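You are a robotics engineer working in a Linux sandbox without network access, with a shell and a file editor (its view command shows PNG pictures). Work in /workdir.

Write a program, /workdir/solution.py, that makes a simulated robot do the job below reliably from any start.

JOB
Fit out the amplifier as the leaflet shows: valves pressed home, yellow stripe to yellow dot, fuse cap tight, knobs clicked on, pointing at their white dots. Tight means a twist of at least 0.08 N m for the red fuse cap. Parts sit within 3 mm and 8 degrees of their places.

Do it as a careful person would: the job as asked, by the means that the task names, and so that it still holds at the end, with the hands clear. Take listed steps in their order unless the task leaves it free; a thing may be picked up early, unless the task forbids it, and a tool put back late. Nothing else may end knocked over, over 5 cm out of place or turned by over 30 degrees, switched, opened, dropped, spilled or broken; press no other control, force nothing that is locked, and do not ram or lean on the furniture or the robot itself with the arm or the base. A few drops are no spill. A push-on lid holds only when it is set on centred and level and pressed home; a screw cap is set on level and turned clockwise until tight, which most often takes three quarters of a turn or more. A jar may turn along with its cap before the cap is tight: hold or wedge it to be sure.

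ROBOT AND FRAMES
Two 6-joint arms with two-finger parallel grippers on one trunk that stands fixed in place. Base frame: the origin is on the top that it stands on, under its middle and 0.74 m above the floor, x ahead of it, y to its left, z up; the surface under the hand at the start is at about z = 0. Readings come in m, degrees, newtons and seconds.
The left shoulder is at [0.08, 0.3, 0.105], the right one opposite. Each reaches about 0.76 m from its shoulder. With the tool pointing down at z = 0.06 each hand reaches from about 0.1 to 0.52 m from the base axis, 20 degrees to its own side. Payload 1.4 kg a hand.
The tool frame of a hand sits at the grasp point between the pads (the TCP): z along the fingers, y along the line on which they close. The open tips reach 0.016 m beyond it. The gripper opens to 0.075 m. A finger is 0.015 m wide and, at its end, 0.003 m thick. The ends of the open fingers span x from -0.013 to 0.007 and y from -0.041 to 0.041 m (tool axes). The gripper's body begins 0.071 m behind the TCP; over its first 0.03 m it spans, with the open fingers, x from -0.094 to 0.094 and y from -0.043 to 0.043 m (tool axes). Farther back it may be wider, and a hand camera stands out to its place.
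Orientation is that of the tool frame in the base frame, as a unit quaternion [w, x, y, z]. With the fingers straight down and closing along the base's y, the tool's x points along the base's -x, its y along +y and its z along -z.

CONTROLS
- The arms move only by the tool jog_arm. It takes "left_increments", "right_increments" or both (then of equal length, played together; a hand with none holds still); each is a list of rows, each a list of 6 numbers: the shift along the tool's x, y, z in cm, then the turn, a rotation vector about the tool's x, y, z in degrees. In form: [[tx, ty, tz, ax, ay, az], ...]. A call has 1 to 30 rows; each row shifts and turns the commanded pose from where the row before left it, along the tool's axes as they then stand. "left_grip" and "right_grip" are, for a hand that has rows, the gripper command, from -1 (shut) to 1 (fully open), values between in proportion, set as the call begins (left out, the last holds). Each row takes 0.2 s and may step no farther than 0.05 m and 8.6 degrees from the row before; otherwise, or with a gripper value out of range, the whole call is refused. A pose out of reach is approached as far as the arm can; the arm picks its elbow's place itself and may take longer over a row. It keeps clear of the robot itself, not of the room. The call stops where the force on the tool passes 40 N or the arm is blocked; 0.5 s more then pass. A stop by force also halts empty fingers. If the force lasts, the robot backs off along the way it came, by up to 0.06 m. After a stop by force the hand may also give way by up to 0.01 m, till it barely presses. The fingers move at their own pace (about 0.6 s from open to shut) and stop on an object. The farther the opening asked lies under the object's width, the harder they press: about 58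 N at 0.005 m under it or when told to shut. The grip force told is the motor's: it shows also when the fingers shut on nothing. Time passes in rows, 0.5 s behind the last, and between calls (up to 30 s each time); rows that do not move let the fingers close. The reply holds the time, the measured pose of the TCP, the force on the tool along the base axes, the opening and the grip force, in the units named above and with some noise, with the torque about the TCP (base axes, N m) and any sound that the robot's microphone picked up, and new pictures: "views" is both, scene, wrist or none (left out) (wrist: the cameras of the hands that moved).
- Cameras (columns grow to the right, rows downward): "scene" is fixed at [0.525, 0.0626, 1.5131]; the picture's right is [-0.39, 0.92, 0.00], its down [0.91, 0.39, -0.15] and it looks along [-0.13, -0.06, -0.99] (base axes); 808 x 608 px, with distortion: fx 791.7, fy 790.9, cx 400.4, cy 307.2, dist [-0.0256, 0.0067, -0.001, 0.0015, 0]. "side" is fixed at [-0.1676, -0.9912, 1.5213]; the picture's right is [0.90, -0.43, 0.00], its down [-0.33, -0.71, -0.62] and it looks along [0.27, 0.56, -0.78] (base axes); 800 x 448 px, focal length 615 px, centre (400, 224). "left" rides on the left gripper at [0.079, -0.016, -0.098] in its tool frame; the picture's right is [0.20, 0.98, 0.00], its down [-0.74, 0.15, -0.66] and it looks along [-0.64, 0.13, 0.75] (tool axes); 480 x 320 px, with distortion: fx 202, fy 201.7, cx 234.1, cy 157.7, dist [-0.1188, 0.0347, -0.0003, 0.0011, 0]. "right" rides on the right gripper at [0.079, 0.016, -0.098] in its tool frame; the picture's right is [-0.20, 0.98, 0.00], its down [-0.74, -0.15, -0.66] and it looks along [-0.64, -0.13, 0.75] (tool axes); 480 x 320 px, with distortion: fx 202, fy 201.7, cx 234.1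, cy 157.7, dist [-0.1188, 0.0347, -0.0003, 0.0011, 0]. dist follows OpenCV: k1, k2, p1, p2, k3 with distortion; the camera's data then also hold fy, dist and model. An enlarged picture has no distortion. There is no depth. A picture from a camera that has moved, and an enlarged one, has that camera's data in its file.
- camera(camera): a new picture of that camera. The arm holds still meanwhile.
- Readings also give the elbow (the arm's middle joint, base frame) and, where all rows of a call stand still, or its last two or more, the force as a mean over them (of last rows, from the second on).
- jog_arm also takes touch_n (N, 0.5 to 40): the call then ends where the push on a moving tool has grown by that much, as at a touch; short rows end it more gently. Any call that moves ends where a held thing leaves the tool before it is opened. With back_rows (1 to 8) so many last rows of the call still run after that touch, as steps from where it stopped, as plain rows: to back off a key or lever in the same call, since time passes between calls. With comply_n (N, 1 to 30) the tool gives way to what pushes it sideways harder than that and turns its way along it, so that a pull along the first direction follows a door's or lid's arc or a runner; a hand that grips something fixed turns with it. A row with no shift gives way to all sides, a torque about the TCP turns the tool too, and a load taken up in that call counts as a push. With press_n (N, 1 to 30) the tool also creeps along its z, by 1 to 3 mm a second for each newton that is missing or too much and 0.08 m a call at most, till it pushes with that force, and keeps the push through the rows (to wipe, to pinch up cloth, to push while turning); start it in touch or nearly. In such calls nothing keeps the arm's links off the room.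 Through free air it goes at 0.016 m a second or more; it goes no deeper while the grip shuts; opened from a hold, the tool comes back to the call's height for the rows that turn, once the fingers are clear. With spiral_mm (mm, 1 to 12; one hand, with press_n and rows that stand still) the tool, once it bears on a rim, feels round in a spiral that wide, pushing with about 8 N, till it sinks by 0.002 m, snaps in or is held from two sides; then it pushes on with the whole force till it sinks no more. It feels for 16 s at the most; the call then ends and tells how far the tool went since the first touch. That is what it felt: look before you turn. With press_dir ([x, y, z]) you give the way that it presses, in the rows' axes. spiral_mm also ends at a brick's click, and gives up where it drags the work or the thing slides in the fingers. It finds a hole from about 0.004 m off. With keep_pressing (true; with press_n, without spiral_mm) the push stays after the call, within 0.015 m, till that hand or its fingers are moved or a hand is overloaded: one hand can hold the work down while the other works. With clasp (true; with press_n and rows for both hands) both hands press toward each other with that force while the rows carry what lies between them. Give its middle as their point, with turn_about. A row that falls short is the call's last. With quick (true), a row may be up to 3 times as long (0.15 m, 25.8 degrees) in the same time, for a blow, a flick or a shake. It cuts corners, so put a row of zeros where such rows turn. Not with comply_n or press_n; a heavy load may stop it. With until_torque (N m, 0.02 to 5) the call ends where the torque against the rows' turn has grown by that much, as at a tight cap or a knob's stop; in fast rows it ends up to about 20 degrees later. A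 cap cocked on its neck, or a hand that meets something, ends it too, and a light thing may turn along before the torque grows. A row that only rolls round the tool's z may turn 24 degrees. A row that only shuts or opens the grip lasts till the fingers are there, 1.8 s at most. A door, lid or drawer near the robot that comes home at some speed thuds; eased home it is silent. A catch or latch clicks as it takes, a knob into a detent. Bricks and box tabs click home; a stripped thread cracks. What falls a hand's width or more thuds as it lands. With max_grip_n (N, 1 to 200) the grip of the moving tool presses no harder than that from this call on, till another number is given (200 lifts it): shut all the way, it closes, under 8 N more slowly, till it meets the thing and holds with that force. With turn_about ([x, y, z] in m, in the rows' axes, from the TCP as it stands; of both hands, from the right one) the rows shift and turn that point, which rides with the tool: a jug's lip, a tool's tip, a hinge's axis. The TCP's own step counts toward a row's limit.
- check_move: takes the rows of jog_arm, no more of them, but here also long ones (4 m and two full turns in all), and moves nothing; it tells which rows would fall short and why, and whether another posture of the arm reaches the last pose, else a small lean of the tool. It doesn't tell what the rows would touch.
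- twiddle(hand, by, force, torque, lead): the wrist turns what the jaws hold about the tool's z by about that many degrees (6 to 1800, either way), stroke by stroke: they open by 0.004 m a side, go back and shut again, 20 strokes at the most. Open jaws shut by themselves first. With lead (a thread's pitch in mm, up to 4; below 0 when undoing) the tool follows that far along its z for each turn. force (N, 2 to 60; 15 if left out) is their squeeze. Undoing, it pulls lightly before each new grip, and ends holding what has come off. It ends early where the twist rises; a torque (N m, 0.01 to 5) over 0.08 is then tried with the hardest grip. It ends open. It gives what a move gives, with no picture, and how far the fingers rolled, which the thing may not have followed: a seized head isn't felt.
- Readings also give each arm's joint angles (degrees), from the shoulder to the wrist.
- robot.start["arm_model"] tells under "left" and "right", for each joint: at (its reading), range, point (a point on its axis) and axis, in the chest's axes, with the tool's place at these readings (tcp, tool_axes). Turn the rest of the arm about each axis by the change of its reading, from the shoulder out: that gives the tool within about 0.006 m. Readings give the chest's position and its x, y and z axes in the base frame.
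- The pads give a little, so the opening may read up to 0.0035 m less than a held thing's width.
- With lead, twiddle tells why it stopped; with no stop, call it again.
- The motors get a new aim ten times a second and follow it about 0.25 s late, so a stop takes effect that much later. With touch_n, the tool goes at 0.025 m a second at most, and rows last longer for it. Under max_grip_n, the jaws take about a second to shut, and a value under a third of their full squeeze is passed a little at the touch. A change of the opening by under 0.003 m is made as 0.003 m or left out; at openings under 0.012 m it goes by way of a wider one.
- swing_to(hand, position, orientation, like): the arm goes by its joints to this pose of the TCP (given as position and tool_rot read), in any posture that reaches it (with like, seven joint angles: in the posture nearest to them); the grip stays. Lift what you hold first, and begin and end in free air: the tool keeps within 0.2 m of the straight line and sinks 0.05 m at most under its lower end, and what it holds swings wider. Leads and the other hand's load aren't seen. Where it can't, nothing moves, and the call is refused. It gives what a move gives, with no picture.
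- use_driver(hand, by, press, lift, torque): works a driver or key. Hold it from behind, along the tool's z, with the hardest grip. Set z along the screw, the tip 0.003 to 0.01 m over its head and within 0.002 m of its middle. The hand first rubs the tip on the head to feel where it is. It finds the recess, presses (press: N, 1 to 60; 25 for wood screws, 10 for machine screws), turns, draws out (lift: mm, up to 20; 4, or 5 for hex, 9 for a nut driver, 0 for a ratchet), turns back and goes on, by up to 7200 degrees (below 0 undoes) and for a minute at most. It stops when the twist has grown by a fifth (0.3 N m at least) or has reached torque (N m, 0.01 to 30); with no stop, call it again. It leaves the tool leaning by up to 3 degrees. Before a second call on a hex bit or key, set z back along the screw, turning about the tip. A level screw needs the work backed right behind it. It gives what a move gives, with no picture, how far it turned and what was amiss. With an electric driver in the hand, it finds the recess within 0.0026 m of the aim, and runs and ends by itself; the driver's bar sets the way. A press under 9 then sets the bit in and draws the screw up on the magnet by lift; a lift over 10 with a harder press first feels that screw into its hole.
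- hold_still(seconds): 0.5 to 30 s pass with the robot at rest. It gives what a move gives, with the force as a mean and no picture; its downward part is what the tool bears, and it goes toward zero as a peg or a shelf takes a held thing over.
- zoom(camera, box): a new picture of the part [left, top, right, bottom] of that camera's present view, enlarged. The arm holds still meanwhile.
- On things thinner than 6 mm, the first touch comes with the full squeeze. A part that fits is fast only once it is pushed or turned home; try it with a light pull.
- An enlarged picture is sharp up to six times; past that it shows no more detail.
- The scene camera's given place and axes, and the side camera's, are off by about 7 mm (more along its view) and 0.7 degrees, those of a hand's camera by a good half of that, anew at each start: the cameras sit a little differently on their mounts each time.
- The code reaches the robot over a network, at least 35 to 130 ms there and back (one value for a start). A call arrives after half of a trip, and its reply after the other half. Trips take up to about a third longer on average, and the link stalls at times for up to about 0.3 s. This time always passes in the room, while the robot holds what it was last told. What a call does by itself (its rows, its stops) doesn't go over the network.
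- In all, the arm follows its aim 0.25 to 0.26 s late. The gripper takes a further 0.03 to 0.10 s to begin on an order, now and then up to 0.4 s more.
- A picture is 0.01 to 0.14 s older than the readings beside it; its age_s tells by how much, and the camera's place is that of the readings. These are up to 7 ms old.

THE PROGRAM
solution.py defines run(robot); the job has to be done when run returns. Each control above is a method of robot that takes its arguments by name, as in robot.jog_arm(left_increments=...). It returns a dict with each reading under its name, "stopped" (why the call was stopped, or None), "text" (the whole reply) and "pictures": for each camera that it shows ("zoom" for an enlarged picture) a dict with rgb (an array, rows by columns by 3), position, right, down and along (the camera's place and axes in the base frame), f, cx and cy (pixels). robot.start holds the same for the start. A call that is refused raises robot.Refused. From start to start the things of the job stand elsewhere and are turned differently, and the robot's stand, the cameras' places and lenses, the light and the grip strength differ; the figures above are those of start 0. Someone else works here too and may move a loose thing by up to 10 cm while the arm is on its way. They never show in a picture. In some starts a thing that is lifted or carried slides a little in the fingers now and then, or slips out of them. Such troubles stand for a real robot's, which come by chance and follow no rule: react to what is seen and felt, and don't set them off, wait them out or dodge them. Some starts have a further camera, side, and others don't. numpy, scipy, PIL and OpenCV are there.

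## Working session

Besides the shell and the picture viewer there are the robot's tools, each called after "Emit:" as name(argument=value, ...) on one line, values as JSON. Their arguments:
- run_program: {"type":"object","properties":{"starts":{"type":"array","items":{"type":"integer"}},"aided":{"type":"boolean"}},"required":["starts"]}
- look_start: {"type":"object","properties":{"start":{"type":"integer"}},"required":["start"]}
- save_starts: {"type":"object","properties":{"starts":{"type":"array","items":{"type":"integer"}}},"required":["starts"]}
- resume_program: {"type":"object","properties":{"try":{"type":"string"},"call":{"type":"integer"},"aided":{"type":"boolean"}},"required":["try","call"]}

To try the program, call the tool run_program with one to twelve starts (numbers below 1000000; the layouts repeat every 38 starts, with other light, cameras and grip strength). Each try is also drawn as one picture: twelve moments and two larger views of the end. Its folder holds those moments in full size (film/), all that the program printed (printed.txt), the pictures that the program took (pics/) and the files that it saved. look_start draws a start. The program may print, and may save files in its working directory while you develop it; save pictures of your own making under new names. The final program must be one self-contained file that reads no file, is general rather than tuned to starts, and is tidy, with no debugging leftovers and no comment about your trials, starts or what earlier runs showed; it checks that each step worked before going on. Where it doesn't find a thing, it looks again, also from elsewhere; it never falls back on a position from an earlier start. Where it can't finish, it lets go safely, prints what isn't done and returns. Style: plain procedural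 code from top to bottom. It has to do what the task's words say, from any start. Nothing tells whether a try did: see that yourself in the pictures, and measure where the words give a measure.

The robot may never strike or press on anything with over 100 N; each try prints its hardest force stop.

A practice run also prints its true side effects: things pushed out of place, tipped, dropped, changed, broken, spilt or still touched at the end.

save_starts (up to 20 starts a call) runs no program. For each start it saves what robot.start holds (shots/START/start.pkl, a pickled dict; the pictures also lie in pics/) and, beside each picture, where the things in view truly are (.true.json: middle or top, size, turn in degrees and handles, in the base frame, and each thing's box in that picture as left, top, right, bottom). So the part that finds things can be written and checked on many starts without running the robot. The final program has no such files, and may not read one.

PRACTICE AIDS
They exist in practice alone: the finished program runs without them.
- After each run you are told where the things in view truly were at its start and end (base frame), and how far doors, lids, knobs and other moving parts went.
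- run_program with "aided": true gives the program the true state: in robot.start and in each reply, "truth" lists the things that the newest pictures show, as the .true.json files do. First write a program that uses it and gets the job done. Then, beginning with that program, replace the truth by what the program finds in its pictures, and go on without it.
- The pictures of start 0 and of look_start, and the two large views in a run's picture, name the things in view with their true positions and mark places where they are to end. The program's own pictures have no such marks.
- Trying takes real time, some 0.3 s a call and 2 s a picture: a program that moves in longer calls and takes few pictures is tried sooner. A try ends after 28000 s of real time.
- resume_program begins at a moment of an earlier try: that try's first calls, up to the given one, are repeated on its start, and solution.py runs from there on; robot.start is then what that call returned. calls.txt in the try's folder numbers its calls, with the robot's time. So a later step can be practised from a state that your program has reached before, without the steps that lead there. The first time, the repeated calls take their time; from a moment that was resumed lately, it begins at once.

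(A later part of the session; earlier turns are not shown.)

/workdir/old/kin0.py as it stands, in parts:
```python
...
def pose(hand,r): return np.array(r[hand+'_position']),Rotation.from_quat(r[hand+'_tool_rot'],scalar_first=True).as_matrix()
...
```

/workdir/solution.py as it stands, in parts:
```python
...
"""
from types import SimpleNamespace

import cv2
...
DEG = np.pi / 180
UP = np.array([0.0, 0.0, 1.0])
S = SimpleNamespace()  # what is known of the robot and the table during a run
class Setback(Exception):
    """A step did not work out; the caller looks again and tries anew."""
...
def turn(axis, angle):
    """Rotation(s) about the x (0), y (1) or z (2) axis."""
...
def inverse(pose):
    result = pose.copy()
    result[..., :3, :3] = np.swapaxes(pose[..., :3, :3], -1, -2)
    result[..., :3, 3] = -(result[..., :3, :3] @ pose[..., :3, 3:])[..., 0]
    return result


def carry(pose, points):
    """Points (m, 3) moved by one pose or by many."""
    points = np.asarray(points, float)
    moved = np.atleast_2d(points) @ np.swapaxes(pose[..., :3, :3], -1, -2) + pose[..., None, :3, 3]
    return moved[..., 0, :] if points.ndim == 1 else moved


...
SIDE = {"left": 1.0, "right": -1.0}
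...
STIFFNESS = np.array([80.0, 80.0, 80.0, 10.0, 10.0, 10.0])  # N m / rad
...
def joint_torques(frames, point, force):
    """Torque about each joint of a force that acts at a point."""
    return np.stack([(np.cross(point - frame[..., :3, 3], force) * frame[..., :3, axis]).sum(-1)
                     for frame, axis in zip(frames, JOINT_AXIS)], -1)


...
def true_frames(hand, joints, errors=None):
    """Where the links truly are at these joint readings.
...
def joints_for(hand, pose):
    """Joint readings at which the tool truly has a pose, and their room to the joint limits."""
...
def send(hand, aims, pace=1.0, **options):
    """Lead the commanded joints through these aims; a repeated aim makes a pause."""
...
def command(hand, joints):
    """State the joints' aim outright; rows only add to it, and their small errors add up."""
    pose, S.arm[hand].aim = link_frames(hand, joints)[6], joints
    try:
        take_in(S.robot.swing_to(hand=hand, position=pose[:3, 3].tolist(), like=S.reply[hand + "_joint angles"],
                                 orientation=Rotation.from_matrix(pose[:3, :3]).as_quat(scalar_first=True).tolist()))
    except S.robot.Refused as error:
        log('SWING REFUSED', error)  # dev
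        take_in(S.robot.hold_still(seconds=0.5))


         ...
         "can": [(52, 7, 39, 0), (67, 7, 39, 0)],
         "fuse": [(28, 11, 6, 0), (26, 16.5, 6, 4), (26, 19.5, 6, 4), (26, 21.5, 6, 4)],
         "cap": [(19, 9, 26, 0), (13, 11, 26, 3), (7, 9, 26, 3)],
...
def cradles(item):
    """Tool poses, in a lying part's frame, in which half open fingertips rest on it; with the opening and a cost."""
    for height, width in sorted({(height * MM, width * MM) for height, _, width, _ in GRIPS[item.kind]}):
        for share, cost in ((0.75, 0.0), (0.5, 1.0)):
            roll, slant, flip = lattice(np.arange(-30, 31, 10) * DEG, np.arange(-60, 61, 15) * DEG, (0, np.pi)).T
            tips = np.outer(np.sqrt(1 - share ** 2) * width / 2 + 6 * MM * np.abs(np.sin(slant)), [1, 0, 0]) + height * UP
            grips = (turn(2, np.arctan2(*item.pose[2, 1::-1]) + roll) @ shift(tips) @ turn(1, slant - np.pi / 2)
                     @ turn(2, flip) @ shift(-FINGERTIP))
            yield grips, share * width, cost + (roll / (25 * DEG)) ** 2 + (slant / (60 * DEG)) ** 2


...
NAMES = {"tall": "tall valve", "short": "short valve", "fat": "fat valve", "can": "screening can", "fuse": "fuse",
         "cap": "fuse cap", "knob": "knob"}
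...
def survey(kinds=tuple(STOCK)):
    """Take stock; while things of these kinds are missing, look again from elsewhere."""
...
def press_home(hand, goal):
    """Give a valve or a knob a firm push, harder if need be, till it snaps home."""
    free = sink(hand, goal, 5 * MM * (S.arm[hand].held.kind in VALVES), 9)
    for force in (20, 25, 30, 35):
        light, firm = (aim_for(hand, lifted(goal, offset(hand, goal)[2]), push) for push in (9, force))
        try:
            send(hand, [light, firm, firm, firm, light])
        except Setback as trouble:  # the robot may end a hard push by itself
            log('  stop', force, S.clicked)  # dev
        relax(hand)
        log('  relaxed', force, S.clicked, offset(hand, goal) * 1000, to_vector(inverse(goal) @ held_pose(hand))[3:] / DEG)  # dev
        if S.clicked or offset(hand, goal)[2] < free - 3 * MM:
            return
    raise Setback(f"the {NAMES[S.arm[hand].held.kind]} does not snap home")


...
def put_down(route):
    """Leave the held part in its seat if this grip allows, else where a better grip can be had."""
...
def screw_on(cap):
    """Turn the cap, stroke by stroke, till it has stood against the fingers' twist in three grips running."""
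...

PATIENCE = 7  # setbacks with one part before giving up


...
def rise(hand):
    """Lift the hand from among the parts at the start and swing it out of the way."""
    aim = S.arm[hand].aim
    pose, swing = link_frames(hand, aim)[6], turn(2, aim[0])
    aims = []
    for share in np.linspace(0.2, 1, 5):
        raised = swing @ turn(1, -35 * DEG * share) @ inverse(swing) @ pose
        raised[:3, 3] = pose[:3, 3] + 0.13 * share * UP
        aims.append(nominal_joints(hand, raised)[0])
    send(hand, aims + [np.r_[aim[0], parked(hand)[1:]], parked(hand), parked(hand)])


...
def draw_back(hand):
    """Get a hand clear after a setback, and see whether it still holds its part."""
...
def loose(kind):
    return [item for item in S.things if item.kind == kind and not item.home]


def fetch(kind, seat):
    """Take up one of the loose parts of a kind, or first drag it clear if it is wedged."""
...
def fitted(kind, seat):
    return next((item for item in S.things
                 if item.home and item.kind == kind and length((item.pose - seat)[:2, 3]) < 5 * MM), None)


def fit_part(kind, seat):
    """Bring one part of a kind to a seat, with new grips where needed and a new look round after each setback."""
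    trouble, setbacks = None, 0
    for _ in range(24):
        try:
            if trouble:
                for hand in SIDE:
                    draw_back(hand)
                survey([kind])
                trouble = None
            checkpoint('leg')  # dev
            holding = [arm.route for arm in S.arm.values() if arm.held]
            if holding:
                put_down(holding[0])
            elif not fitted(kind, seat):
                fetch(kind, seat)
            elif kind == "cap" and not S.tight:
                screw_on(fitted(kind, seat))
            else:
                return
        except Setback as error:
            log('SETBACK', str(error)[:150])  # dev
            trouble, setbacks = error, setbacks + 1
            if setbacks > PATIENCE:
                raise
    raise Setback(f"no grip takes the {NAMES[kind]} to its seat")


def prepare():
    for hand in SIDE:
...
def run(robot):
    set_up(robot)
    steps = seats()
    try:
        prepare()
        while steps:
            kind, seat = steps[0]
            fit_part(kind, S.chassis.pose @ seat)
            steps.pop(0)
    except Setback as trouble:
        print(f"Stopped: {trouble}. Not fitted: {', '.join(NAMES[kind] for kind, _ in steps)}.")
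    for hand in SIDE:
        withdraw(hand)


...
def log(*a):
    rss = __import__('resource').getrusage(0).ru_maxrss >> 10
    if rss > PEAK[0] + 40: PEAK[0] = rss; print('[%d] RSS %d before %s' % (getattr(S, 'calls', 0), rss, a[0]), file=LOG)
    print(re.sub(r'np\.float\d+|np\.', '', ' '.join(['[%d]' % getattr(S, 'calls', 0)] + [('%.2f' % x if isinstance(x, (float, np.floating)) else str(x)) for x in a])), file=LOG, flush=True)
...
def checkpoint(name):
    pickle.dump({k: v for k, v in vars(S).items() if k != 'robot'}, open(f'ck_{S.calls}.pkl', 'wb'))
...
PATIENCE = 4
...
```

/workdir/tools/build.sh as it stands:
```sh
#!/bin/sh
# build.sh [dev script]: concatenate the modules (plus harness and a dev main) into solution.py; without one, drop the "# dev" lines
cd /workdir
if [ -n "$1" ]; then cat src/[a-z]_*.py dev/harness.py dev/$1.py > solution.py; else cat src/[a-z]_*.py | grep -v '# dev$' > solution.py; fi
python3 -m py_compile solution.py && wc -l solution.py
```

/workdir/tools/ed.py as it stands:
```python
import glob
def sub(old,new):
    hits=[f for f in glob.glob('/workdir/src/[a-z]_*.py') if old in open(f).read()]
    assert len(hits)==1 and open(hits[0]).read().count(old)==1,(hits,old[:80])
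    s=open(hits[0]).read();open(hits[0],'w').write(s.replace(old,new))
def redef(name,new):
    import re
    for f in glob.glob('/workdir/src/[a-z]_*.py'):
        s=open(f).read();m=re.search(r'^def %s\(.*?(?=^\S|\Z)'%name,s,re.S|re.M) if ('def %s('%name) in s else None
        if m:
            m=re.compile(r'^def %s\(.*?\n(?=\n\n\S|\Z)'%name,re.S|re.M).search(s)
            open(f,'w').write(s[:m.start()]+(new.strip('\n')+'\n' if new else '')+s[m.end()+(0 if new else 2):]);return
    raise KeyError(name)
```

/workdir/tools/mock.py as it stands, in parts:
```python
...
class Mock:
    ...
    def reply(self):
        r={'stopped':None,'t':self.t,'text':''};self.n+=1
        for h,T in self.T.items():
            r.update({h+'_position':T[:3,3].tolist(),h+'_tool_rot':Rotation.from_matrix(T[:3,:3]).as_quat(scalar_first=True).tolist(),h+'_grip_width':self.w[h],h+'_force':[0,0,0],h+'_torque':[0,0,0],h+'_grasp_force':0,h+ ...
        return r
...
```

```bash
cd /workdir; cat src/d_cameras.py src/e_outline.py
```

```text
# ---------------------------------------------------------------- cameras

def stated_pose(picture):
    axes = np.stack([picture["right"], picture["down"], picture["along"]], 1)
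    pose = shift(picture["position"])
    pose[:3, :3] = Rotation.from_matrix(axes).as_matrix()
    return pose


def hand_camera(hand, joints, errors=None):
    errors = S.arm[hand].errors if errors is None else errors
    return true_frames(hand, joints, errors)[6] @ S.arm[hand].mount @ from_vector(errors[3])


def camera_pose(camera):
    return S.scene_pose if camera == "scene" else hand_camera(camera, S.arm[camera].joints)


def raw_pixels(camera, pose, points):
    """Where points fall in a camera's plain, distorted picture."""
    lens = S.lens[camera]
    local = carry(inverse(pose), points)
    flat = local[..., :2] / np.maximum(local[..., 2:], 1e-3)
    square = np.minimum((flat ** 2).sum(-1, keepdims=True), 3.0)
    k1, k2 = lens.get("dist", (0, 0))[:2]
    return flat * (1 + k1 * square + k2 * square ** 2) * lens["f"] + [lens["cx"], lens["cy"]]


def picture_size(camera):
    return np.array(S.lens[camera]["rgb"].shape[1::-1])


def in_frame(camera, pose, points, border=10):
    pixels = raw_pixels(camera, pose, points)
    return ((pixels > border) & (pixels < picture_size(camera) - border)).all(-1)


def around(points, border):
    """Points that enclose the given ones with a border."""
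    return (np.atleast_2d(points)[:, None] + border * np.vstack([np.eye(3), -np.eye(3)])).reshape(-1, 3)


def look(camera, points=None):
    """An undistorted picture that is enlarged to just show these points."""
    size = picture_size(camera)
    middle, half = size / 2, size / 2
    if points is not None:
        pixels = np.clip(raw_pixels(camera, camera_pose(camera), points), 0, size)
        half = half * np.clip(((np.ptp(pixels, axis=0) + 6) / size).max(), 1 / 6, 1)
        middle = np.clip((pixels.min(0) + pixels.max(0)) / 2, half, size - half)
    picture = S.robot.zoom(camera=camera, box=[int(round(v)) for v in np.r_[middle - half, middle + half]])
    return as_view(camera, picture["pictures"]["zoom"])


def as_view(camera, picture):
    view = SimpleNamespace(camera=camera, rgb=np.uint8(picture["rgb"]), f=picture["f"],
                           centre=np.array([picture["cx"], picture["cy"]]) - 0.5, pose=S.scene_pose,
                           size=np.array(picture["rgb"].shape[1::-1]), colours={})
    if camera != "scene":
        view.joints = nominal_joints(camera, stated_pose(picture) @ inverse(S.arm[camera].mount))[0]
        view.pose = hand_camera(camera, view.joints)
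    view.robot = robot_balls(view)
    return view


def project(view, points, pose=None):
    local = carry(inverse(view.pose if pose is None else pose), points)
    return local[..., :2] / np.maximum(local[..., 2:], 1e-3) * view.f + view.centre


def sample(view, points, image=None):
    """The picture's values at world points (..., 3); NaN outside the picture."""
    image = view.rgb if image is None else image
    pixels = np.clip(project(view, points.reshape(-1, 3)), -9, 9999).astype(np.float32)
    padded = np.resize(pixels, (len(pixels) // 1000 + 1, 1000, 2))
    values = cv2.remap(image, padded, None, cv2.INTER_LINEAR).reshape((-1,) + image.shape[2:])[:len(pixels)]
    values = values.astype(np.float32)
    values[(pixels[:, 0] < 0) | (pixels[:, 1] < 0) | (pixels[:, 0] > view.size[0] - 1) | (pixels[:, 1] > view.size[1] - 1)] = np.nan
    return values.reshape(points.shape[:-1] + image.shape[2:])


def plane_points(pose, half, step):
    """A grid on the x-y plane of a pose; the first index runs along x."""
    xs, ys = (np.arange(-round(h / step), round(h / step) + 1) * step for h in np.broadcast_to(half, 2))
    return carry(pose, lattice(xs, ys, [0.0])).reshape(len(xs), len(ys), 3)


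def ring_mean(image, inner, outer):
    """Mean of an image over a ring (radii in cells) round each cell, leaving out NaN."""
    radius = np.hypot(*np.mgrid[-int(outer):int(outer) + 1, -int(outer):int(outer) + 1])
    ring = ((radius >= inner) & (radius <= outer)).astype(np.float32)
    known = cv2.filter2D(np.isfinite(image).astype(np.float32), -1, ring)
    return np.where(known > 0.5 * ring.sum(), cv2.filter2D(np.nan_to_num(image), -1, ring) / (known + 1e-6), np.nan)


def peak(image):
    """Place (to a fraction of a cell) and value of an image's maximum; no value on its border."""
    i, j = np.unravel_index(image.argmax(), image.shape)
    if not (0 < i < image.shape[0] - 1 and 0 < j < image.shape[1] - 1):
        return np.array([i, j]), -np.inf
    lines = image[i - 1:i + 2, j], image[i, j - 1:j + 2]
    return np.array([i, j]) + [(a - c) / min(2 * (a - 2 * b + c), -1e-9) for a, b, c in lines], image[i, j]


# ---------------------------------------------------------------- the chassis as a measuring standard

def socket_pattern(view, guess, reach, turns, scales=(1.0,)):
    """Search round a guessed chassis pose for the seven white sockets.

    Returns the best chassis pose and, for each socket that shows, its number and pixel.
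    """
    step, span = 2 * MM, 80
    points = plane_points(lifted(guess, SOCKET_TOP), reach + span * step, step)
    white = np.log(sample(view, points).min(2) + 10)
    rim = ring_mean(white, 5.5, 7)
    response = np.nan_to_num(np.minimum(rim - ring_mean(white, 10, 12), 3 * (rim - ring_mean(white, 0, 5))))
    response = np.clip(response, 0, 0.5)
    wide, size = ndimage.gaussian_filter(response, 1), len(response) - 2 * span
    best = (-1.0,)
    for angle, scale in lattice(turns, scales):
        cells = np.rint(carry(turn(2, angle), SOCKETS)[:, :2] * scale / step).astype(int) + span
        total = sum(wide[i:i + size, j:j + size] for i, j in cells)
        if total.max() > best[0]:
            best = total.max(), angle, cells, np.array(np.unravel_index(total.argmax(), total.shape))
    _, angle, cells, corner = best
    found = []
    for number, (i, j) in enumerate(cells + corner):
        place, value = peak(wide[i - 4:i + 5, j - 4:j + 5])
        if value > 0.1:
            found.append((number, project(view, points[int(i - 3.5 + place[0]), int(j - 3.5 + place[1])])))
    return guess @ shift(np.r_[(corner - size // 2) * step, 0]) @ turn(2, angle), found


MARKS = np.vstack([SOCKETS, YELLOW_DOTS, WHITE_DOTS])


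def measure_marks(view, chassis, reach):
    """Number and pixel of each ring of pin holes and each dot that shows near its place."""
    step = MM / 4
    flat = plane_points(np.eye(4), 12 * MM, step)
    holes = carry(turn(2, (22.5 + 45 * np.arange(8)) * DEG), np.array([8.7 * MM, 0, 0]))
    ring = cv2.GaussianBlur(np.float32(length(flat[:, :, None] - holes).min(2) > 1.3 * MM), (0, 0), 1.5)
    band = np.float32(np.abs(length(flat) - 9 * MM) < 2.4 * MM)
    dot = cv2.GaussianBlur(np.float32(length(flat) < 2 * MM), (0, 0), 1.5)[35:-35, 35:-35]
    grey, yellow = view.rgb.mean(2, np.float32), view.rgb @ np.float32([1, 1, -2])
    found = []
    for number, mark in enumerate(MARKS):
        template, image, mask, needed = ((ring, grey, band, 0.6) if number < 7 else
                                         (dot, yellow if number < 14 else grey, None, 0.8))
        patch = sample(view, plane_points(chassis @ shift(mark), len(template) // 2 * step + reach, step), image)
        if np.isfinite(patch).all() and np.ptp(patch) > 30:
            match = cv2.matchTemplate(patch, template, cv2.TM_CCOEFF_NORMED, mask=mask)
            place, value = peak(np.nan_to_num(match, posinf=0, neginf=0))
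            if value > needed:
                found.append((number, project(view, carry(chassis, mark + np.r_[place - len(match) // 2, 0] * step))))
    return found


def resect(view, chassis, found, doubt):
    """The camera pose from which the marks fall on their pixels, its covariance, and the marks that agree."""
    marks, pixels = carry(chassis, MARKS[[number for number, _ in found]]), np.array([pixel for _, pixel in found])
    noise = 0.15 + 0.06 * MM * view.f / length(marks - view.pose[:3, 3]).mean()

    def misfit(change):
        return np.r_[(project(view, marks, view.pose @ from_vector(change)) - pixels).ravel() / noise,
                     change / np.repeat(doubt, 3)]

    fit = least_squares(misfit, np.zeros(6), loss="soft_l1", x_scale=0.01)
    agreeing = (length(fit.fun[:-6].reshape(-1, 2)) < 4).sum()
    return view.pose @ from_vector(fit.x), np.linalg.inv(fit.jac.T @ fit.jac), agreeing


def locate_camera(view, chassis, doubt):
    """Pose of a view as the chassis tells it, with its covariance; None if too little shows."""
    _, found = socket_pattern(view, chassis, 0.07, np.arange(-8, 9) * DEG, (0.9, 0.95, 1.0, 1.05, 1.1))
    trial = SimpleNamespace(**vars(view))
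    for reach in (4 * MM, 2.5 * MM, 1.5 * MM, None):
        if len(found) < 4:
            return None
        trial.pose, covariance, agreeing = resect(view, chassis, found, doubt)
        found = measure_marks(trial, chassis, reach) if reach else found
    return (trial.pose, covariance) if agreeing >= 10 else None


def chassis_from(view, guess, reach):
    """The level chassis pose that a view shows, taking the view's own pose as right."""
    chassis, _ = socket_pattern(view, guess, reach, np.arange(0, 360, 2) * DEG)
    for _ in range(2):
        located = locate_camera(view, chassis, (0.01, 0.7 * DEG))
        if located is None:
            return None
        seen = view.pose @ inverse(located[0]) @ chassis
        ray = seen[:3, 3] - view.pose[:3, 3]
        chassis = shift(seen[:3, 3] - ray * seen[2, 3] / ray[2]) @ turn(2, heading(seen))
    return chassis


def find_leaflet(view):
    """Pose of the leaflet's sloping face: the whitest patch of its size."""
    white = cv2.GaussianBlur(np.log(view.rgb.min(2) + np.float32(10)), (0, 0), 1.5)
    edge = np.linspace(-1, 1, 15)
    rim = np.vstack([lattice(edge, (-1, 1), [0]), lattice((-1, 1), edge, [0])])
    inside, outside = (rim * [0.21 + d, 0.1485 + d, 0] + [0, 0.1485, 0] for d in (-0.008, 0.012))
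    x, y, angle = lattice(np.arange(0.4, 0.8, 0.008), np.arange(-0.6, 0.4, 0.008), np.arange(-8, 9, 4) * DEG).T
    poses = shift(np.c_[x, y, 0 * x]) @ turn(2, angle - np.pi / 2) @ turn(0, 60 * DEG)
    bright = np.percentile(white, 80)

    def merit(some):
        inner, outer = (sample(view, carry(some, points), white) for points in (inside, outside))
        return np.nan_to_num(np.clip(inner - outer, -0.2, 0.2) * (inner > bright)).sum(1)

    return poses[in_batches(merit, poses).argmax()]


# ---------------------------------------------------------------- calibration

USUAL_ERRORS = np.array([np.zeros(6), [0, 0.04, 0.07, 0.3, 0.75, 0.5], [0, 0, 0, 0, -1.1, 0], np.zeros(6)]) * DEG
ERROR_SPREAD = np.array([np.full(6, 3 * DEG), np.array([0.01, 0.04, 0.05, 0.2, 0.5, 0.5]) * DEG,
                         np.repeat([0.02, 1 * DEG], 3), np.repeat([0.005, 0.4 * DEG], 3)])


def fit_arm(hand):
    """Fit the arm's errors to all camera poses located so far; returns each pose's misfit."""
    arm = S.arm[hand]
    joints, seen, covariance = (np.array(column) for column in zip(*arm.sightings))
    play = np.diag(np.repeat([0.4 * MM, 0.08 * DEG], 3) ** 2)
    weight = np.linalg.inv(np.linalg.cholesky(covariance + play))

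    def misfit(scaled):
        errors = USUAL_ERRORS + scaled.reshape(4, 6) * ERROR_SPREAD
        return np.r_[(weight @ to_vector(inverse(seen) @ hand_camera(hand, joints, errors))[..., None]).ravel(), scaled]

    fit = least_squares(misfit, ((arm.errors - USUAL_ERRORS) / ERROR_SPREAD).ravel(), loss="soft_l1", f_scale=2.0)
    arm.errors = USUAL_ERRORS + fit.x.reshape(4, 6) * ERROR_SPREAD
    return length(fit.fun[:-24].reshape(-1, 6))


def viewpoints(hand, target, distances, flattest, count, ahead=8 * DEG):
    """Random joint readings at which the hand's camera has a point at least some angle `ahead` of its axis."""
    slant, azimuth, roll, distance, ahead = S.random.uniform(
        (0, -np.pi, -np.pi, distances[0], ahead), (flattest, np.pi, np.pi, distances[1], ahead / 2 + 18 * DEG), (count, 5)).T
    cameras = (shift(target) @ turn(2, azimuth) @ turn(1, np.pi - slant) @ turn(2, roll)
               @ shift(np.multiply.outer(-distance, UP)) @ turn(0, -ahead))
    joints, room = joints_for(hand, cameras @ inverse(S.arm[hand].mount))
    return joints[(room > 6 * DEG) & (np.abs(joints[:, 4]) < 70 * DEG)]


def calibrate(hand, count=14):
    """Look at the chassis from many postures and fit the arm's errors."""
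    arm = S.arm[hand]
    set_jaws(hand, 0.0, 5)
    marks, balls = carry(S.chassis.pose, MARKS), load_balls(hand)
    for allowed in (3, 4, 5):
        choices = viewpoints(hand, marks.mean(0), (0.2, 0.33), 50 * DEG, 12000)
        choices = choices[(clearance(hand, choices, balls, obstacles(hand)) > 0.045)
                          & (lowest(hand, choices, balls) > HEADROOM + 0.02)
                          & in_frame(hand, hand_camera(hand, choices), marks, 20).all(1)]
        if not len(choices):
            continue
        chosen = [choices[lowest(hand, choices, balls).argmax()]]
        while len(chosen) < count:
            chosen.append(choices[length((choices[:, None] - chosen) * [2, 2, 2, 1, 1, 0.7]).min(1).argmax()])
        joints = chosen[0]
        while chosen:
            joints = chosen.pop(length(np.array(chosen) - joints).argmin())
            travel(hand, joints)
            view = look(hand, around(marks, 0.015 if len(arm.sightings) > 2 else 0.05))
            located = locate_camera(view, S.chassis.pose, (0.03, 5 * DEG))
            if located:
                arm.sightings.append((view.joints, *located))
                misfits = fit_arm(hand)
        if len(arm.sightings) > 0.7 * count and np.median(misfits) < allowed:
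            return
    raise Setback(f"the {hand} arm could not be calibrated")


# ---------------------------------------------------------------- fitting outlines to pictures

# What shows of each round part, in mm.  Sides: height and radius at both ends, and a
# weight; rims: height, radius and a weight.
VALVE_SIDES, VALVE_RIMS = [(1.5, 15.7, 19, 15.75, 2.0), (-10, 4, -2, 4, 0.3)], [(0.3, 15.65, 1.5)]
SIDES = {
    "tall": VALVE_SIDES + [(25, 14.2, 80, 14.3, 0.5)],
    "short": VALVE_SIDES + [(25, 13.4, 48, 13.5, 0.5)],
    "fat": VALVE_SIDES + [(26, 15.4, 53, 21.7, 0.5), (63, 21.6, 80, 15.6, 0.4), (83, 15.5, 92, 15.5, 0.3)],
    "can": [(2, 19.45, 74, 19.45, 0.7)],
    "knob": [(1, 12.1, 16.5, 12.1, 1.0)],
    "cap": [(4, 13, 22, 13, 1.0)],
    "fuse": [(1, 3.05, 6, 3.05, 1.0), (8, 2.9, 24, 2.9, 0.5), (26, 3.05, 31, 3.05, 2.0)],
}
RIMS = {
    "tall": VALVE_RIMS + [(20.1, 15.8, 0.4), (32.3, 12.3, 0.5), (75, 12.3, 0.4)],
    "short": VALVE_RIMS + [(19.4, 15.9, 0.5), (26.3, 11.8, 0.4), (45.1, 11.5, 0.4)],
    "fat": VALVE_RIMS + [(20.3, 15.7, 0.6), (35.3, 13.4, 0.4), (84, 13, 0.4)],
    "can": [(0, 19.4, 0.7), (79, 17.3, 1.0), (79, 6.7, 3.0)],
    "knob": [(0.3, 12.1, 1.0), (17.4, 11.9, 1.0)],
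    "cap": [(0, 12.4, 1.0), (25.6, 12.1, 1.0)],
    "fuse": [(0.4, 2.95, 1.0), (25.5, 3.0, 1.0), (31.6, 2.95, 1.0)],
}
DOMES = {"tall": (82.5, 13.7, 6.3, 0.8), "short": (50, 13.1, 7, 0.8), "fat": (93, 14, 8, 0.8)}
HEIGHT = {"tall": 91 * MM, "short": 58 * MM, "fat": 102 * MM, "can": 79 * MM, "knob": 18 * MM, "cap": 26 * MM,
          "fuse": 32 * MM, "large block": BLOCK_TOP, "small block": BLOCK_TOP}
VALVES = ("tall", "short", "fat")
OPAQUE = {kind: [rod(15.3, 0.6, 19.5), rod(13.8, 1, 21.5), rod(6, 26, z), rod(radius - 1.5, z, z + 4)]
          for kind, (z, radius, _, _) in DOMES.items()}
OPAQUE.update(can=[rod(18.5, 0.5, 75), rod(16.5, 70, 78.5)], knob=[rod(11.4, 0.5, 17.3)], cap=[rod(11.9, 0.5, 25.3)],
              fuse=[rod(2.6, 0.5, 31.4)])
OPAQUE.update({kind: [(centre, half - 0.5 * MM, 0) for centre, half, _ in SOLIDS[kind]] for kind in HOLES})


def middle(item):
    return carry(item.pose, HEIGHT[item.kind] / 2 * UP)


def circle(z, radius, weight, x=0.0, y=0.0):
    angle = np.linspace(0, 2 * np.pi, int(2.5 * radius) + 6, endpoint=False)
    cos, sin, one = np.cos(angle), np.sin(angle), np.ones(len(angle))
    return np.c_[x + radius * cos, y + radius * sin, z * one, -sin, cos, 0 * one, weight * one]


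def block_edges(kind):
    x, y, _ = SOLIDS[kind][0][1] / MM
    rows = [lattice(np.arange(4 - x, x, 5), (-y, y), (0, 18), [1], [0], [0], [0.5]),
            lattice((-x, x), np.arange(4 - y, y, 5), (0, 18), [0], [1], [0], [0.5])]
    rows += [circle(18, 10.25, 1.0, *hole[:2] / MM) for hole in HOLES[kind]]
    return rows + [circle(18, 4, 0.5, *FUSE_HOLE[:2] / MM)] * (kind == "small block")


def dome_edge(eye, z, radius, rise, weight):
    stretch = np.array([radius, radius, rise])
    toward = unit((eye - z * UP) / stretch)
    level = unit(np.cross(toward, [1e-6, 0, 1]))
    axes = np.array([level, np.cross(toward, level), toward])
    rows = circle(0, radius, weight)
    points, tangents = rows[:, :3] / radius @ axes * stretch, unit(rows[:, 3:6] @ axes * stretch)
    return np.c_[points + z * UP, tangents, rows[:, 6]][points[:, 2] > -1]


def round_edges(kind, eye):
    away, bearing = np.hypot(*eye[:2]), np.arctan2(eye[1], eye[0])
    rows = [circle(*rim) for rim in RIMS[kind]] + ([dome_edge(eye, *DOMES[kind])] if kind in DOMES else [])
    for z0, r0, z1, r1, weight in SIDES[kind]:
        slope = (r1 - r0) / (z1 - z0)
        grazing = (r0 - slope * (z0 - eye[2])) / max(away, 1e-6)
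        if abs(grazing) < 0.9:
            z = np.linspace(z0, z1, int((z1 - z0) / 2.5) + 2)
            for angle in bearing + np.array([-1, 1]) * np.arccos(grazing):
                out = np.array([np.cos(angle), np.sin(angle), 0])
                points = np.outer(r0 + slope * (z - z0), out) + np.outer(z, UP)
                rows.append(np.c_[points, np.tile(unit(slope * out + UP), (len(z), 1)), np.full(len(z), weight)])
        elif abs(slope) > 0.1:
            rows.append(circle(*((z0, r0) if r0 > r1 else (z1, r1)), weight))
    return rows


def outline(kind, eye):
    """Points on the edges that an eye (in the thing's frame) sees, their tangents and weights."""
    rows = np.vstack(block_edges(kind) if kind in HOLES else round_edges(kind, eye / MM))
    return rows[:, :3] * MM, rows[:, 3:6], rows[:, 6]


def robot_balls(view):
    """Balls in the world that cover the robot as it stands when a picture is taken."""
    found = []
    for hand, arm in S.arm.items():
        frames = true_frames(hand, view.joints if hand == view.camera else arm.joints)
        groups = [(6, finger_balls(arm.opening)), (6, body_balls(hand)[:-1 if hand == view.camera else None])]
        groups += [(k, np.array(balls) * MM) for k, balls in ARM_BALLS.items() if hand != view.camera]
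        groups += [(k, lattice([0], [0], heights, [radius]) * MM)
                   for k, heights, radius in ((0, (-75, -45), 36), (1, (0, 45, 95), 44))]
        found += [np.c_[carry(frames[k], balls[:, :3]), balls[:, 3] * 1.15 + MM] for k, balls in groups]
    return np.vstack(found)


def toward_eye(view, points):
    """Steps from each point toward a view's camera."""
    return points[:, None] + unit(view.pose[:3, 3] - points)[:, None] * np.geomspace(1.5 * MM, 0.12, 20)[:, None]


def facing(view, points, item):
    """Which points an item's own body leaves in sight."""
    return solid_distance(OPAQUE[item.kind], carry(inverse(item.pose), toward_eye(view, points))).min(1) > 0


def in_sight(view, points, others=()):
    """Which points lie in a picture, hidden neither by the robot nor by these things."""
    if len(points) > 2000:
        return in_batches(lambda some: in_sight(view, some, others), points, 2000)
    eye = view.pose[:3, 3]
    centres = view.robot[:, :3] - eye
    along = unit(points - eye) @ centres.T
    seen = ~((along > 0) & (along < length(points - eye)[:, None])
             & ((centres ** 2).sum(1) - along ** 2 < view.robot[:, 3] ** 2)).any(1)
    seen &= (np.abs(project(view, points) + 0.5 - view.size / 2) < view.size / 2 - 3).all(1)
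    if others and seen.any():
        seen[seen] = gap(toward_eye(view, points[seen]), np.zeros(1), others, -1.0, 0.0) > -MM
    return seen


def edge_profiles(view, item, reach, others):
    """How strong an edge the picture has across each visible point of an item's outline.

    Returns the points, the directions across, weights, strengths from 0 to 1 at 49
    offsets within the reach, and the weights of the points that other things hide.
    """
    eye = view.pose[:3, 3]
    points, tangents, weights = outline(item.kind, carry(inverse(item.pose), eye))
    points, tangents = carry(item.pose, points), tangents @ item.pose[:3, :3].T
    across = np.cross(tangents, unit(points - eye))
    weights, across = weights * length(across), unit(across)
    front, seen = facing(view, points, item), in_sight(view, points, others)
    covered = weights[front & ~seen]
    points, tangents, across, weights = (column[front & seen] for column in (points, tangents, across, weights))
    if not len(points):
        return points, across, weights, np.zeros((0, 49)), covered
    step, pixel = reach / 24, length(points - eye).mean() / view.f
    fine = int(np.ceil(step / pixel))
    blur = max(1.0 * pixel, 0.7 * step, 0.2 * MM)
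    offsets = np.arange(-28 * fine, 28 * fine + 1) * step / fine
    grid = (points[:, None, None] + tangents[:, None, None] * np.linspace(-0.9, 0.9, 5)[:, None, None] * MM
            + across[:, None, None] * offsets[:, None])
    colours = np.log(sample(view, grid).mean(1) + 25)
    slope = length(ndimage.gaussian_filter1d(colours, blur * fine / step, axis=1, order=1)) * blur * fine / step
    strength = np.nan_to_num(slope[:, 4 * fine:-4 * fine:fine])
    return points, across, weights, strength / (strength + 0.06), covered


def fit_outline(item, views, frame, doubt, others=()):
    """Move an item till its outline lies on the pictures' edges.

    `doubt` tells how far it may shift along and turn about the axes of `frame`.
    Returns the new pose and how well edges back the outline there, from 0 to 1.
    """
    doubt, state = np.array(doubt, float), np.zeros(6)
    trial = thing(item.kind, item.pose)
    spread = max(doubt[:3].max(), doubt[3:].max() * HEIGHT[item.kind] / 2)
    for reach, stepper in ((max(3 * spread, 4 * MM), best_step), (3.5 * MM, best_step), (2 * MM, fine_step),
                           (2 * MM, fine_step), (2 * MM, None)):
        points, across, weights, strength, covered = map(
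            np.concatenate, zip(*(edge_profiles(view, trial, reach, others) for view in views)))
        if weights.sum() < 6:
            return item.pose, 0.0
        if stepper:
            centre = carry(frame, doubt[:3] * state[:3])
            effect = np.c_[across @ frame[:3, :3], np.cross(points - centre, across) @ frame[:3, :3]] * doubt
            state = state + stepper(effect / (reach / 24), weights, strength, state)
            trial.pose = frame @ from_vector(doubt * state) @ inverse(frame) @ item.pose
    crests = (strength[:, 1:-1] > strength[:, :-2]) & (strength[:, 1:-1] >= strength[:, 2:])
    hits = (strength[:, 1:-1] * crests * np.exp(-0.5 * (np.arange(-23, 24) / 7) ** 2)).max(1)
    return trial.pose, hits @ weights / max(weights.sum(), 0.7 * (weights.sum() + covered.sum()))


def best_step(effect, weights, strength, state):
    """Random search, ever narrower, for the change of state that gathers most edge strength."""
    best = np.zeros(6)
    rows = np.arange(len(effect))
    shape = np.linalg.cholesky(np.linalg.inv(np.eye(6) + (effect.T * weights) @ effect / weights.sum() / 14 ** 2))
    for width in (1.0, 0.6, 0.35, 0.2, 0.1):
        smooth = ndimage.gaussian_filter1d(strength, 2.5 * width, axis=1)
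        smooth[:, [0, -1]] = strength.mean(1, keepdims=True)
        steps = best + np.vstack([np.zeros(6), S.random.normal(0, width, (800, 6)) @ shape.T])
        gathered = smooth[rows, np.clip(np.rint(steps @ effect.T).astype(int) + 24, 0, 48)] @ weights
        best = steps[(gathered - 0.25 * ((state + steps) ** 2).sum(1)).argmax()]
    return best


def fine_step(effect, weights, strength, state):
    """Robust least-squares change of state toward the nearest strong edges."""
    rows = np.arange(len(effect))
    place = np.clip((strength * np.exp(-0.5 * ((np.arange(49) - 24) / 16) ** 2)).argmax(1), 1, 47)
    for _ in range(3):
        a, b, c = (strength[rows, place + k] for k in (-1, 0, 1))
        place = np.clip(place + (c > b) * 1 - (a > b), 1, 47)
    offsets = place - 24 + np.clip((a - c) / np.minimum(2 * (a - 2 * b + c), -1e-6), -1, 1)
    change = np.zeros(6)
    for scale in (10, 6, 3.6, 3.6):
        trust = weights * (b / 6) ** 2 / (1 + ((offsets - effect @ change) / scale) ** 2)
        change = np.linalg.solve((effect.T * trust) @ effect + np.eye(6), (effect.T * trust) @ offsets - state)
    return change
```

```bash
cd /workdir; cat > /tmp/e3.py <<'EOF'
exec(open('/workdir/tools/ed.py').read())
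sub('(26, 16.5, 6, 4), (26, 19.5, 6, 4), (26, 21.5, 6, 4)','(26, 16.5, 6, 8), (26, 19.5, 6, 8), (26, 21.5, 6, 8)')
sub('from types import SimpleNamespace\n','from contextlib import suppress\nfrom types import SimpleNamespace\n')
sub('''        try:
            send(hand, [light, firm, firm, firm, light])
        except Setback as trouble:  # the robot may end a hard push by itself
            log('  stop', force, S.clicked)  # dev
''','''        with suppress(Setback):  # the robot may end a hard push by itself
            send(hand, [light, firm, firm, firm, light])
''')
sub('''    except S.robot.Refused as error:
        log('SWING REFUSED', error)  # dev
''','''    except S.robot.Refused:
        log('SWING REFUSED')  # dev
''')
redef('bearing','''
def bearing(hand, pose, point, force):
    """The joint aim with which the tool, held up at this pose, presses down at a point with a force."""
    joints = joints_for(hand, pose)[0]
    return joints + joint_torques(true_frames(hand, joints), carry(pose, point), -force * UP) / STIFFNESS
''')
sub('''    middle, half = size / 2, size / 2
''','''    centre, half = size / 2, size / 2
''')
sub('''        middle = np.clip((pixels''','''        centre = np.clip((pixels''')
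sub('''np.r_[middle - half, middle + half]''','''np.r_[centre - half, centre + half]''')
sub('''    away, bearing = np.hypot''','''    away, azimuth = np.hypot''')
sub('''for angle in bearing + np''','''for angle in azimuth + np''')
sub('''    for share in np.linspace(0.2, 1, 5):
        raised = swing @ turn(1, -35 * DEG * share) @ inverse(swing) @ pose
        raised[:3, 3] = pose[:3, 3] + 0.13 * share * UP''','''    for part in np.linspace(0.2, 1, 5):
        raised = swing @ turn(1, -35 * DEG * part) @ inverse(swing) @ pose
        raised[:3, 3] = pose[:3, 3] + 0.13 * part * UP''')
sub('''        for share, cost in ((0.75, 0.0), (0.5, 1.0)):''','''        for part, cost in ((0.75, 0.0), (0.5, 1.0)):''')
sub('''np.sqrt(1 - share ** 2) * width''','''np.sqrt(1 - part ** 2) * width''')
sub('''yield grips, share * width,''','''yield grips, part * width,''')
redef('fit_part','''
def fit_part(kind, seat):
    """Bring one part of a kind to a seat, with new grips where needed and a new look round after each setback."""
    setbacks, upset = 0, False
    for _ in range(24):
        try:
            if upset:
                for hand in SIDE:
                    draw_back(hand)
                survey([kind])
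                upset = False
            checkpoint('leg')  # dev
            holding = [arm.route for arm in S.arm.values() if arm.held]
            if holding:
                put_down(holding[0])
            elif not fitted(kind, seat):
                fetch(kind, seat)
            elif kind == "cap" and not S.tight:
                screw_on(fitted(kind, seat))
            else:
                return
        except TROUBLES as trouble:
            log('SETBACK', str(trouble)[:150], '' if isinstance(trouble, Setback) else traceback.format_exc())  # dev
            setbacks, upset = setbacks + (1 if loose(kind) or fitted(kind, seat) else 2), True
            if setbacks > PATIENCE:
                raise
            report(f"{trouble}; looking again")
    raise Setback(f"no grip takes the {NAMES[kind]} to its seat")
''')
sub('''PATIENCE = 7  # setbacks with one part before giving up
''','''PATIENCE = 7  # setbacks with one part before giving up; finding none of its kind counts double
TROUBLES = Setback, ValueError  # a fit to a picture that shows nothing of use may fail with the latter


def report(news):
    print(f"{S.reply['t']:.0f} s: {news}")
''')
redef('prepare','''
def persist(step, *arguments):
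    """Do a step of the preparation; after a setback draw back and begin it anew."""
    for _ in range(2):
        try:
            return step(*arguments)
        except TROUBLES as trouble:
            log('SETBACK', str(trouble)[:150], '' if isinstance(trouble, Setback) else traceback.format_exc())  # dev
            report(f"{trouble}; trying again")
            for hand in SIDE:
                draw_back(hand)
    return step(*arguments)


def prepare():
    """Clear the view, fix the frame, calibrate both arms and take stock."""
    for hand in SIDE:
        rise(hand)
    persist(find_chassis)
    for hand in SIDE:
        persist(calibrate, hand)
        persist(park, hand)
    checkpoint('cal')  # dev
    persist(survey)
''')
sub('''        except Setback as trouble:
            print(trouble)
''','''        except TROUBLES as trouble:
            report(trouble)
''')
sub('''            steps.pop(0)
    except Setback as trouble:
        print(f"Stopped: {trouble}. Not fitted: {', '.join(NAMES[kind] for kind, _ in steps)}.")''','''            report(f"fitted a {NAMES[kind]}")
            steps.pop(0)
    except TROUBLES as trouble:
        report(f"stopped, as {trouble}. Not fitted: {', '.join(NAMES[kind] for kind, _ in steps)}.")''')
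EOF
python3 /tmp/e3.py; cat > tools/lint.py <<'EOF'
import ast,re,collections,symtable
s=open('/workdir/solution.py').read();t=ast.parse(s)
used=collections.Counter(n.id for n in ast.walk(t) if isinstance(n,ast.Name) and isinstance(n.ctx,ast.Load))
top={}
for n in t.body:
    if isinstance(n,(ast.FunctionDef,ast.ClassDef)):top[n.name]=n
    elif isinstance(n,ast.Assign):
        for x in ast.walk(n.targets[0]):
            if isinstance(x,ast.Name):top[x.id]=n
    elif isinstance(n,(ast.Import,ast.ImportFrom)):
        for a in n.names:top[a.asname or a.name]=n
print('unused',[k for k in top if not used[k]])
import builtins
def walk(tb,path):
    for y in tb.get_symbols():
        n=y.get_name()
        if path and y.is_local() and n in top:print('shadow',path,n)
        if path and y.is_global() and n not in top and not hasattr(builtins,n):print('UNDEFINED',path,n)
    for c in tb.get_children():walk(c,path+[c.get_name()])
walk(symtable.symtable(s,'s','exec'),[])
for f in [n for n in t.body if isinstance(n,ast.FunctionDef)]:
    L={x.id for x in ast.walk(f) if isinstance(x,ast.Name) and isinstance(x.ctx,ast.Load)}
    St={x.id for x in ast.walk(f) if isinstance(x,ast.Name) and isinstance(x.ctx,ast.Store)}|{a.arg for a in f.args.args}|{h.name for h in ast.walk(f) if isinstance(h,ast.ExceptHandler) and h.name}
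    if St-L-{'_'}:print('unused local',f.name,St-L-{'_'})
    d=f.args.args[len(f.args.args)-len(f.args.defaults):]
    calls=[c for c in ast.walk(t) if isinstance(c,ast.Call) and getattr(c.func,'id','')==f.name]
    for a in d:
        k=f.args.args.index(a)
        g=[len(c.args)>k or any(w.arg==a.arg for w in c.keywords) for c in calls]
        if not any(g):print('default never overridden',f.name,a.arg)
        elif all(g):print('default never used',f.name,a.arg)
A=collections.Counter(n.attr for n in ast.walk(t) if isinstance(n,ast.Attribute) and isinstance(n.ctx,ast.Load))
print('attrs never read',{n.attr for n in ast.walk(t) if isinstance(n,ast.Attribute) and isinstance(n.ctx,ast.Store)}-set(A))
for k,l in enumerate(s.split('\n')):
    if len(l)>120:print(k+1,len(l),l.strip()[:200])
EOF
tools/build.sh; python3 tools/lint.py
```

```text
2493 solution.py
unused ['ConvexHull', 'upright']
shadow ['measure_marks'] holes
shadow ['dome_edge'] rise
shadow ['settle'] offset
shadow ['grip_costs'] rise
shadow ['leaving_costs'] rise
shadow ['stroke_for'] run
shadow ['stroke_for', 'lambda'] run
default never used gap table
default never overridden glide pace
default never used steer point
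default never used in_frame border
default never overridden calibrate count
default never overridden circle y
default never used fit_outline others
default never used settle height
default never used survey kinds
unused local screw_on {'score'}
attrs never read set()
310 121 found = clutter_distance(item, local) if item.kind == "clutter" else solid_distance(SOLIDS[item.kind], local)
350 121 2: [(0, 0, 50, 52), (50, 0, 60, 42), (95, 0, 60, 38), (140, 0, 60, 38), (185, 0, 60, 40), (245, 0, 60, 48)],
690 132 values[(pixels[:, 0] < 0) | (pixels[:, 1] < 0) | (pixels[:, 0] > view.size[0] - 1) | (pixels[:, 1] > view.size[1] - 1)] = np.nan
853 125 (0, -np.pi, -np.pi, distances[0], ahead), (flattest, np.pi, np.pi, distances[1], ahead / 2 + 18 * DEG), (count, 5)).T
1255 125 merits.append(np.prod([cv2.filter2D(strength[..., way], -1, strip / strip.sum()) + 0.1 for way, strip in strips], 0))
1311 122 [facing(view, points, item) & in_sight(view, points, solid_things(item))] for view in views])
1389 140 if score > 0.25 and overlap(item.kind, item.pose, solid_things()) < 3 * MM and in_sight(views[0], rim, solid_things()).mean() > 0.3:
1510 121 # Leans in degrees at which a part may be let go on the table.  From a slant a knob or a cap drops onto its nearest face.
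1511 122 RELEASES = {"tall": (92,), "short": (97,), "fat": (98,), "can": (90,), "fuse": (90,), "cap": (103, 26), "knob": (103, 26)}
1517 121 LEDGES = {"tall": (13,), "short": (13,), "fat": (13,), "can": (72, 35, 14), "fuse": (18,), "cap": (17, 7), "knob": (12,)}
1549 124 least_room, least_gap = (0.7 * DEG, 0.2 * MM) if item is S.arm[hand].held and grips.ndim == 2 else (2.5 * DEG, 1.2 * MM)
1562 121 free[left] = np.minimum(free[left], clearance(hand, rows, finger_balls(opening), things, 0.012) - 3 * MM * along)
1635 133 detour = np.min([(some[1:] + rest[1:, None, None, None]).min(0, initial=np.inf) for some, rest in zip(spun, remaining.T)], 0)
1639 125 remaining[1:, spin] = 3 + (some[1:] + np.where(on_site[1:, spin, None, None, None], sure, unsure)).min((1, 2, 3))
1660 124 taking, known = taking_costs(item, item.pose), lean(item.pose) < 1 and (item.mark == "exact" or item.kind not in VALVES)
1680 121 tips = np.outer(np.sqrt(1 - part ** 2) * width / 2 + 6 * MM * np.abs(np.sin(slant)), [1, 0, 0]) + height * UP
1689 122 moves = np.arange(0, 0.14, 0.012)[:, None] * turn(2, SPINS + heading(item.pose @ turn(1, -np.pi / 2)))[:, None, :3, 0]
1691 121 room = gap(carry(poses, balls[:, :3]).reshape(-1, len(balls), 3), balls[:, 3], others, -1.0).reshape(moves.shape[:2])
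1697 124 options += [(cost, hand, grip, opening, more) for cost, grip, more in zip(costs, grips, extra) if cost < np.inf]
1726 122 remaining[0] += np.inf if route.tries > 2 or route.fallen or (item.kind in MARKED and item.mark != "exact") else 0
1750 123 return next((item for item in S.things if item.kind in HOLES and overlap(kind, lifted(pose, -0.02), [item]) > 0), None)
1868 130 for item in sorted((item for item in S.things if item.kind in PARTS and not item.checked), key=lambda item: -item.pose[1, 3]):
1898 124 hidden = np.array([1 - in_sight(view, spot + rings(60, [0]), solid_things() + fixed_things()).mean() for spot in spots])
1930 121 start = thing(kind, frame @ level @ shift(-drop * MM * UP) @ turn(1, pivot * DEG) @ inverse(level) @ arm.gripped)
2284 144 runs.append((np.log(count - 1.5) - 0.3 * run[:count].max() - grips[0, tilt, 2, 2] * 2, hand, grips[azimuths[:count], tilt]))
2400 123 options.sort(key=lambda option: option[0] / 2 + np.interp(lean(option[1].pose) / DEG, (5, 12, 45, 80), (0, -2, -2, 2)))
```

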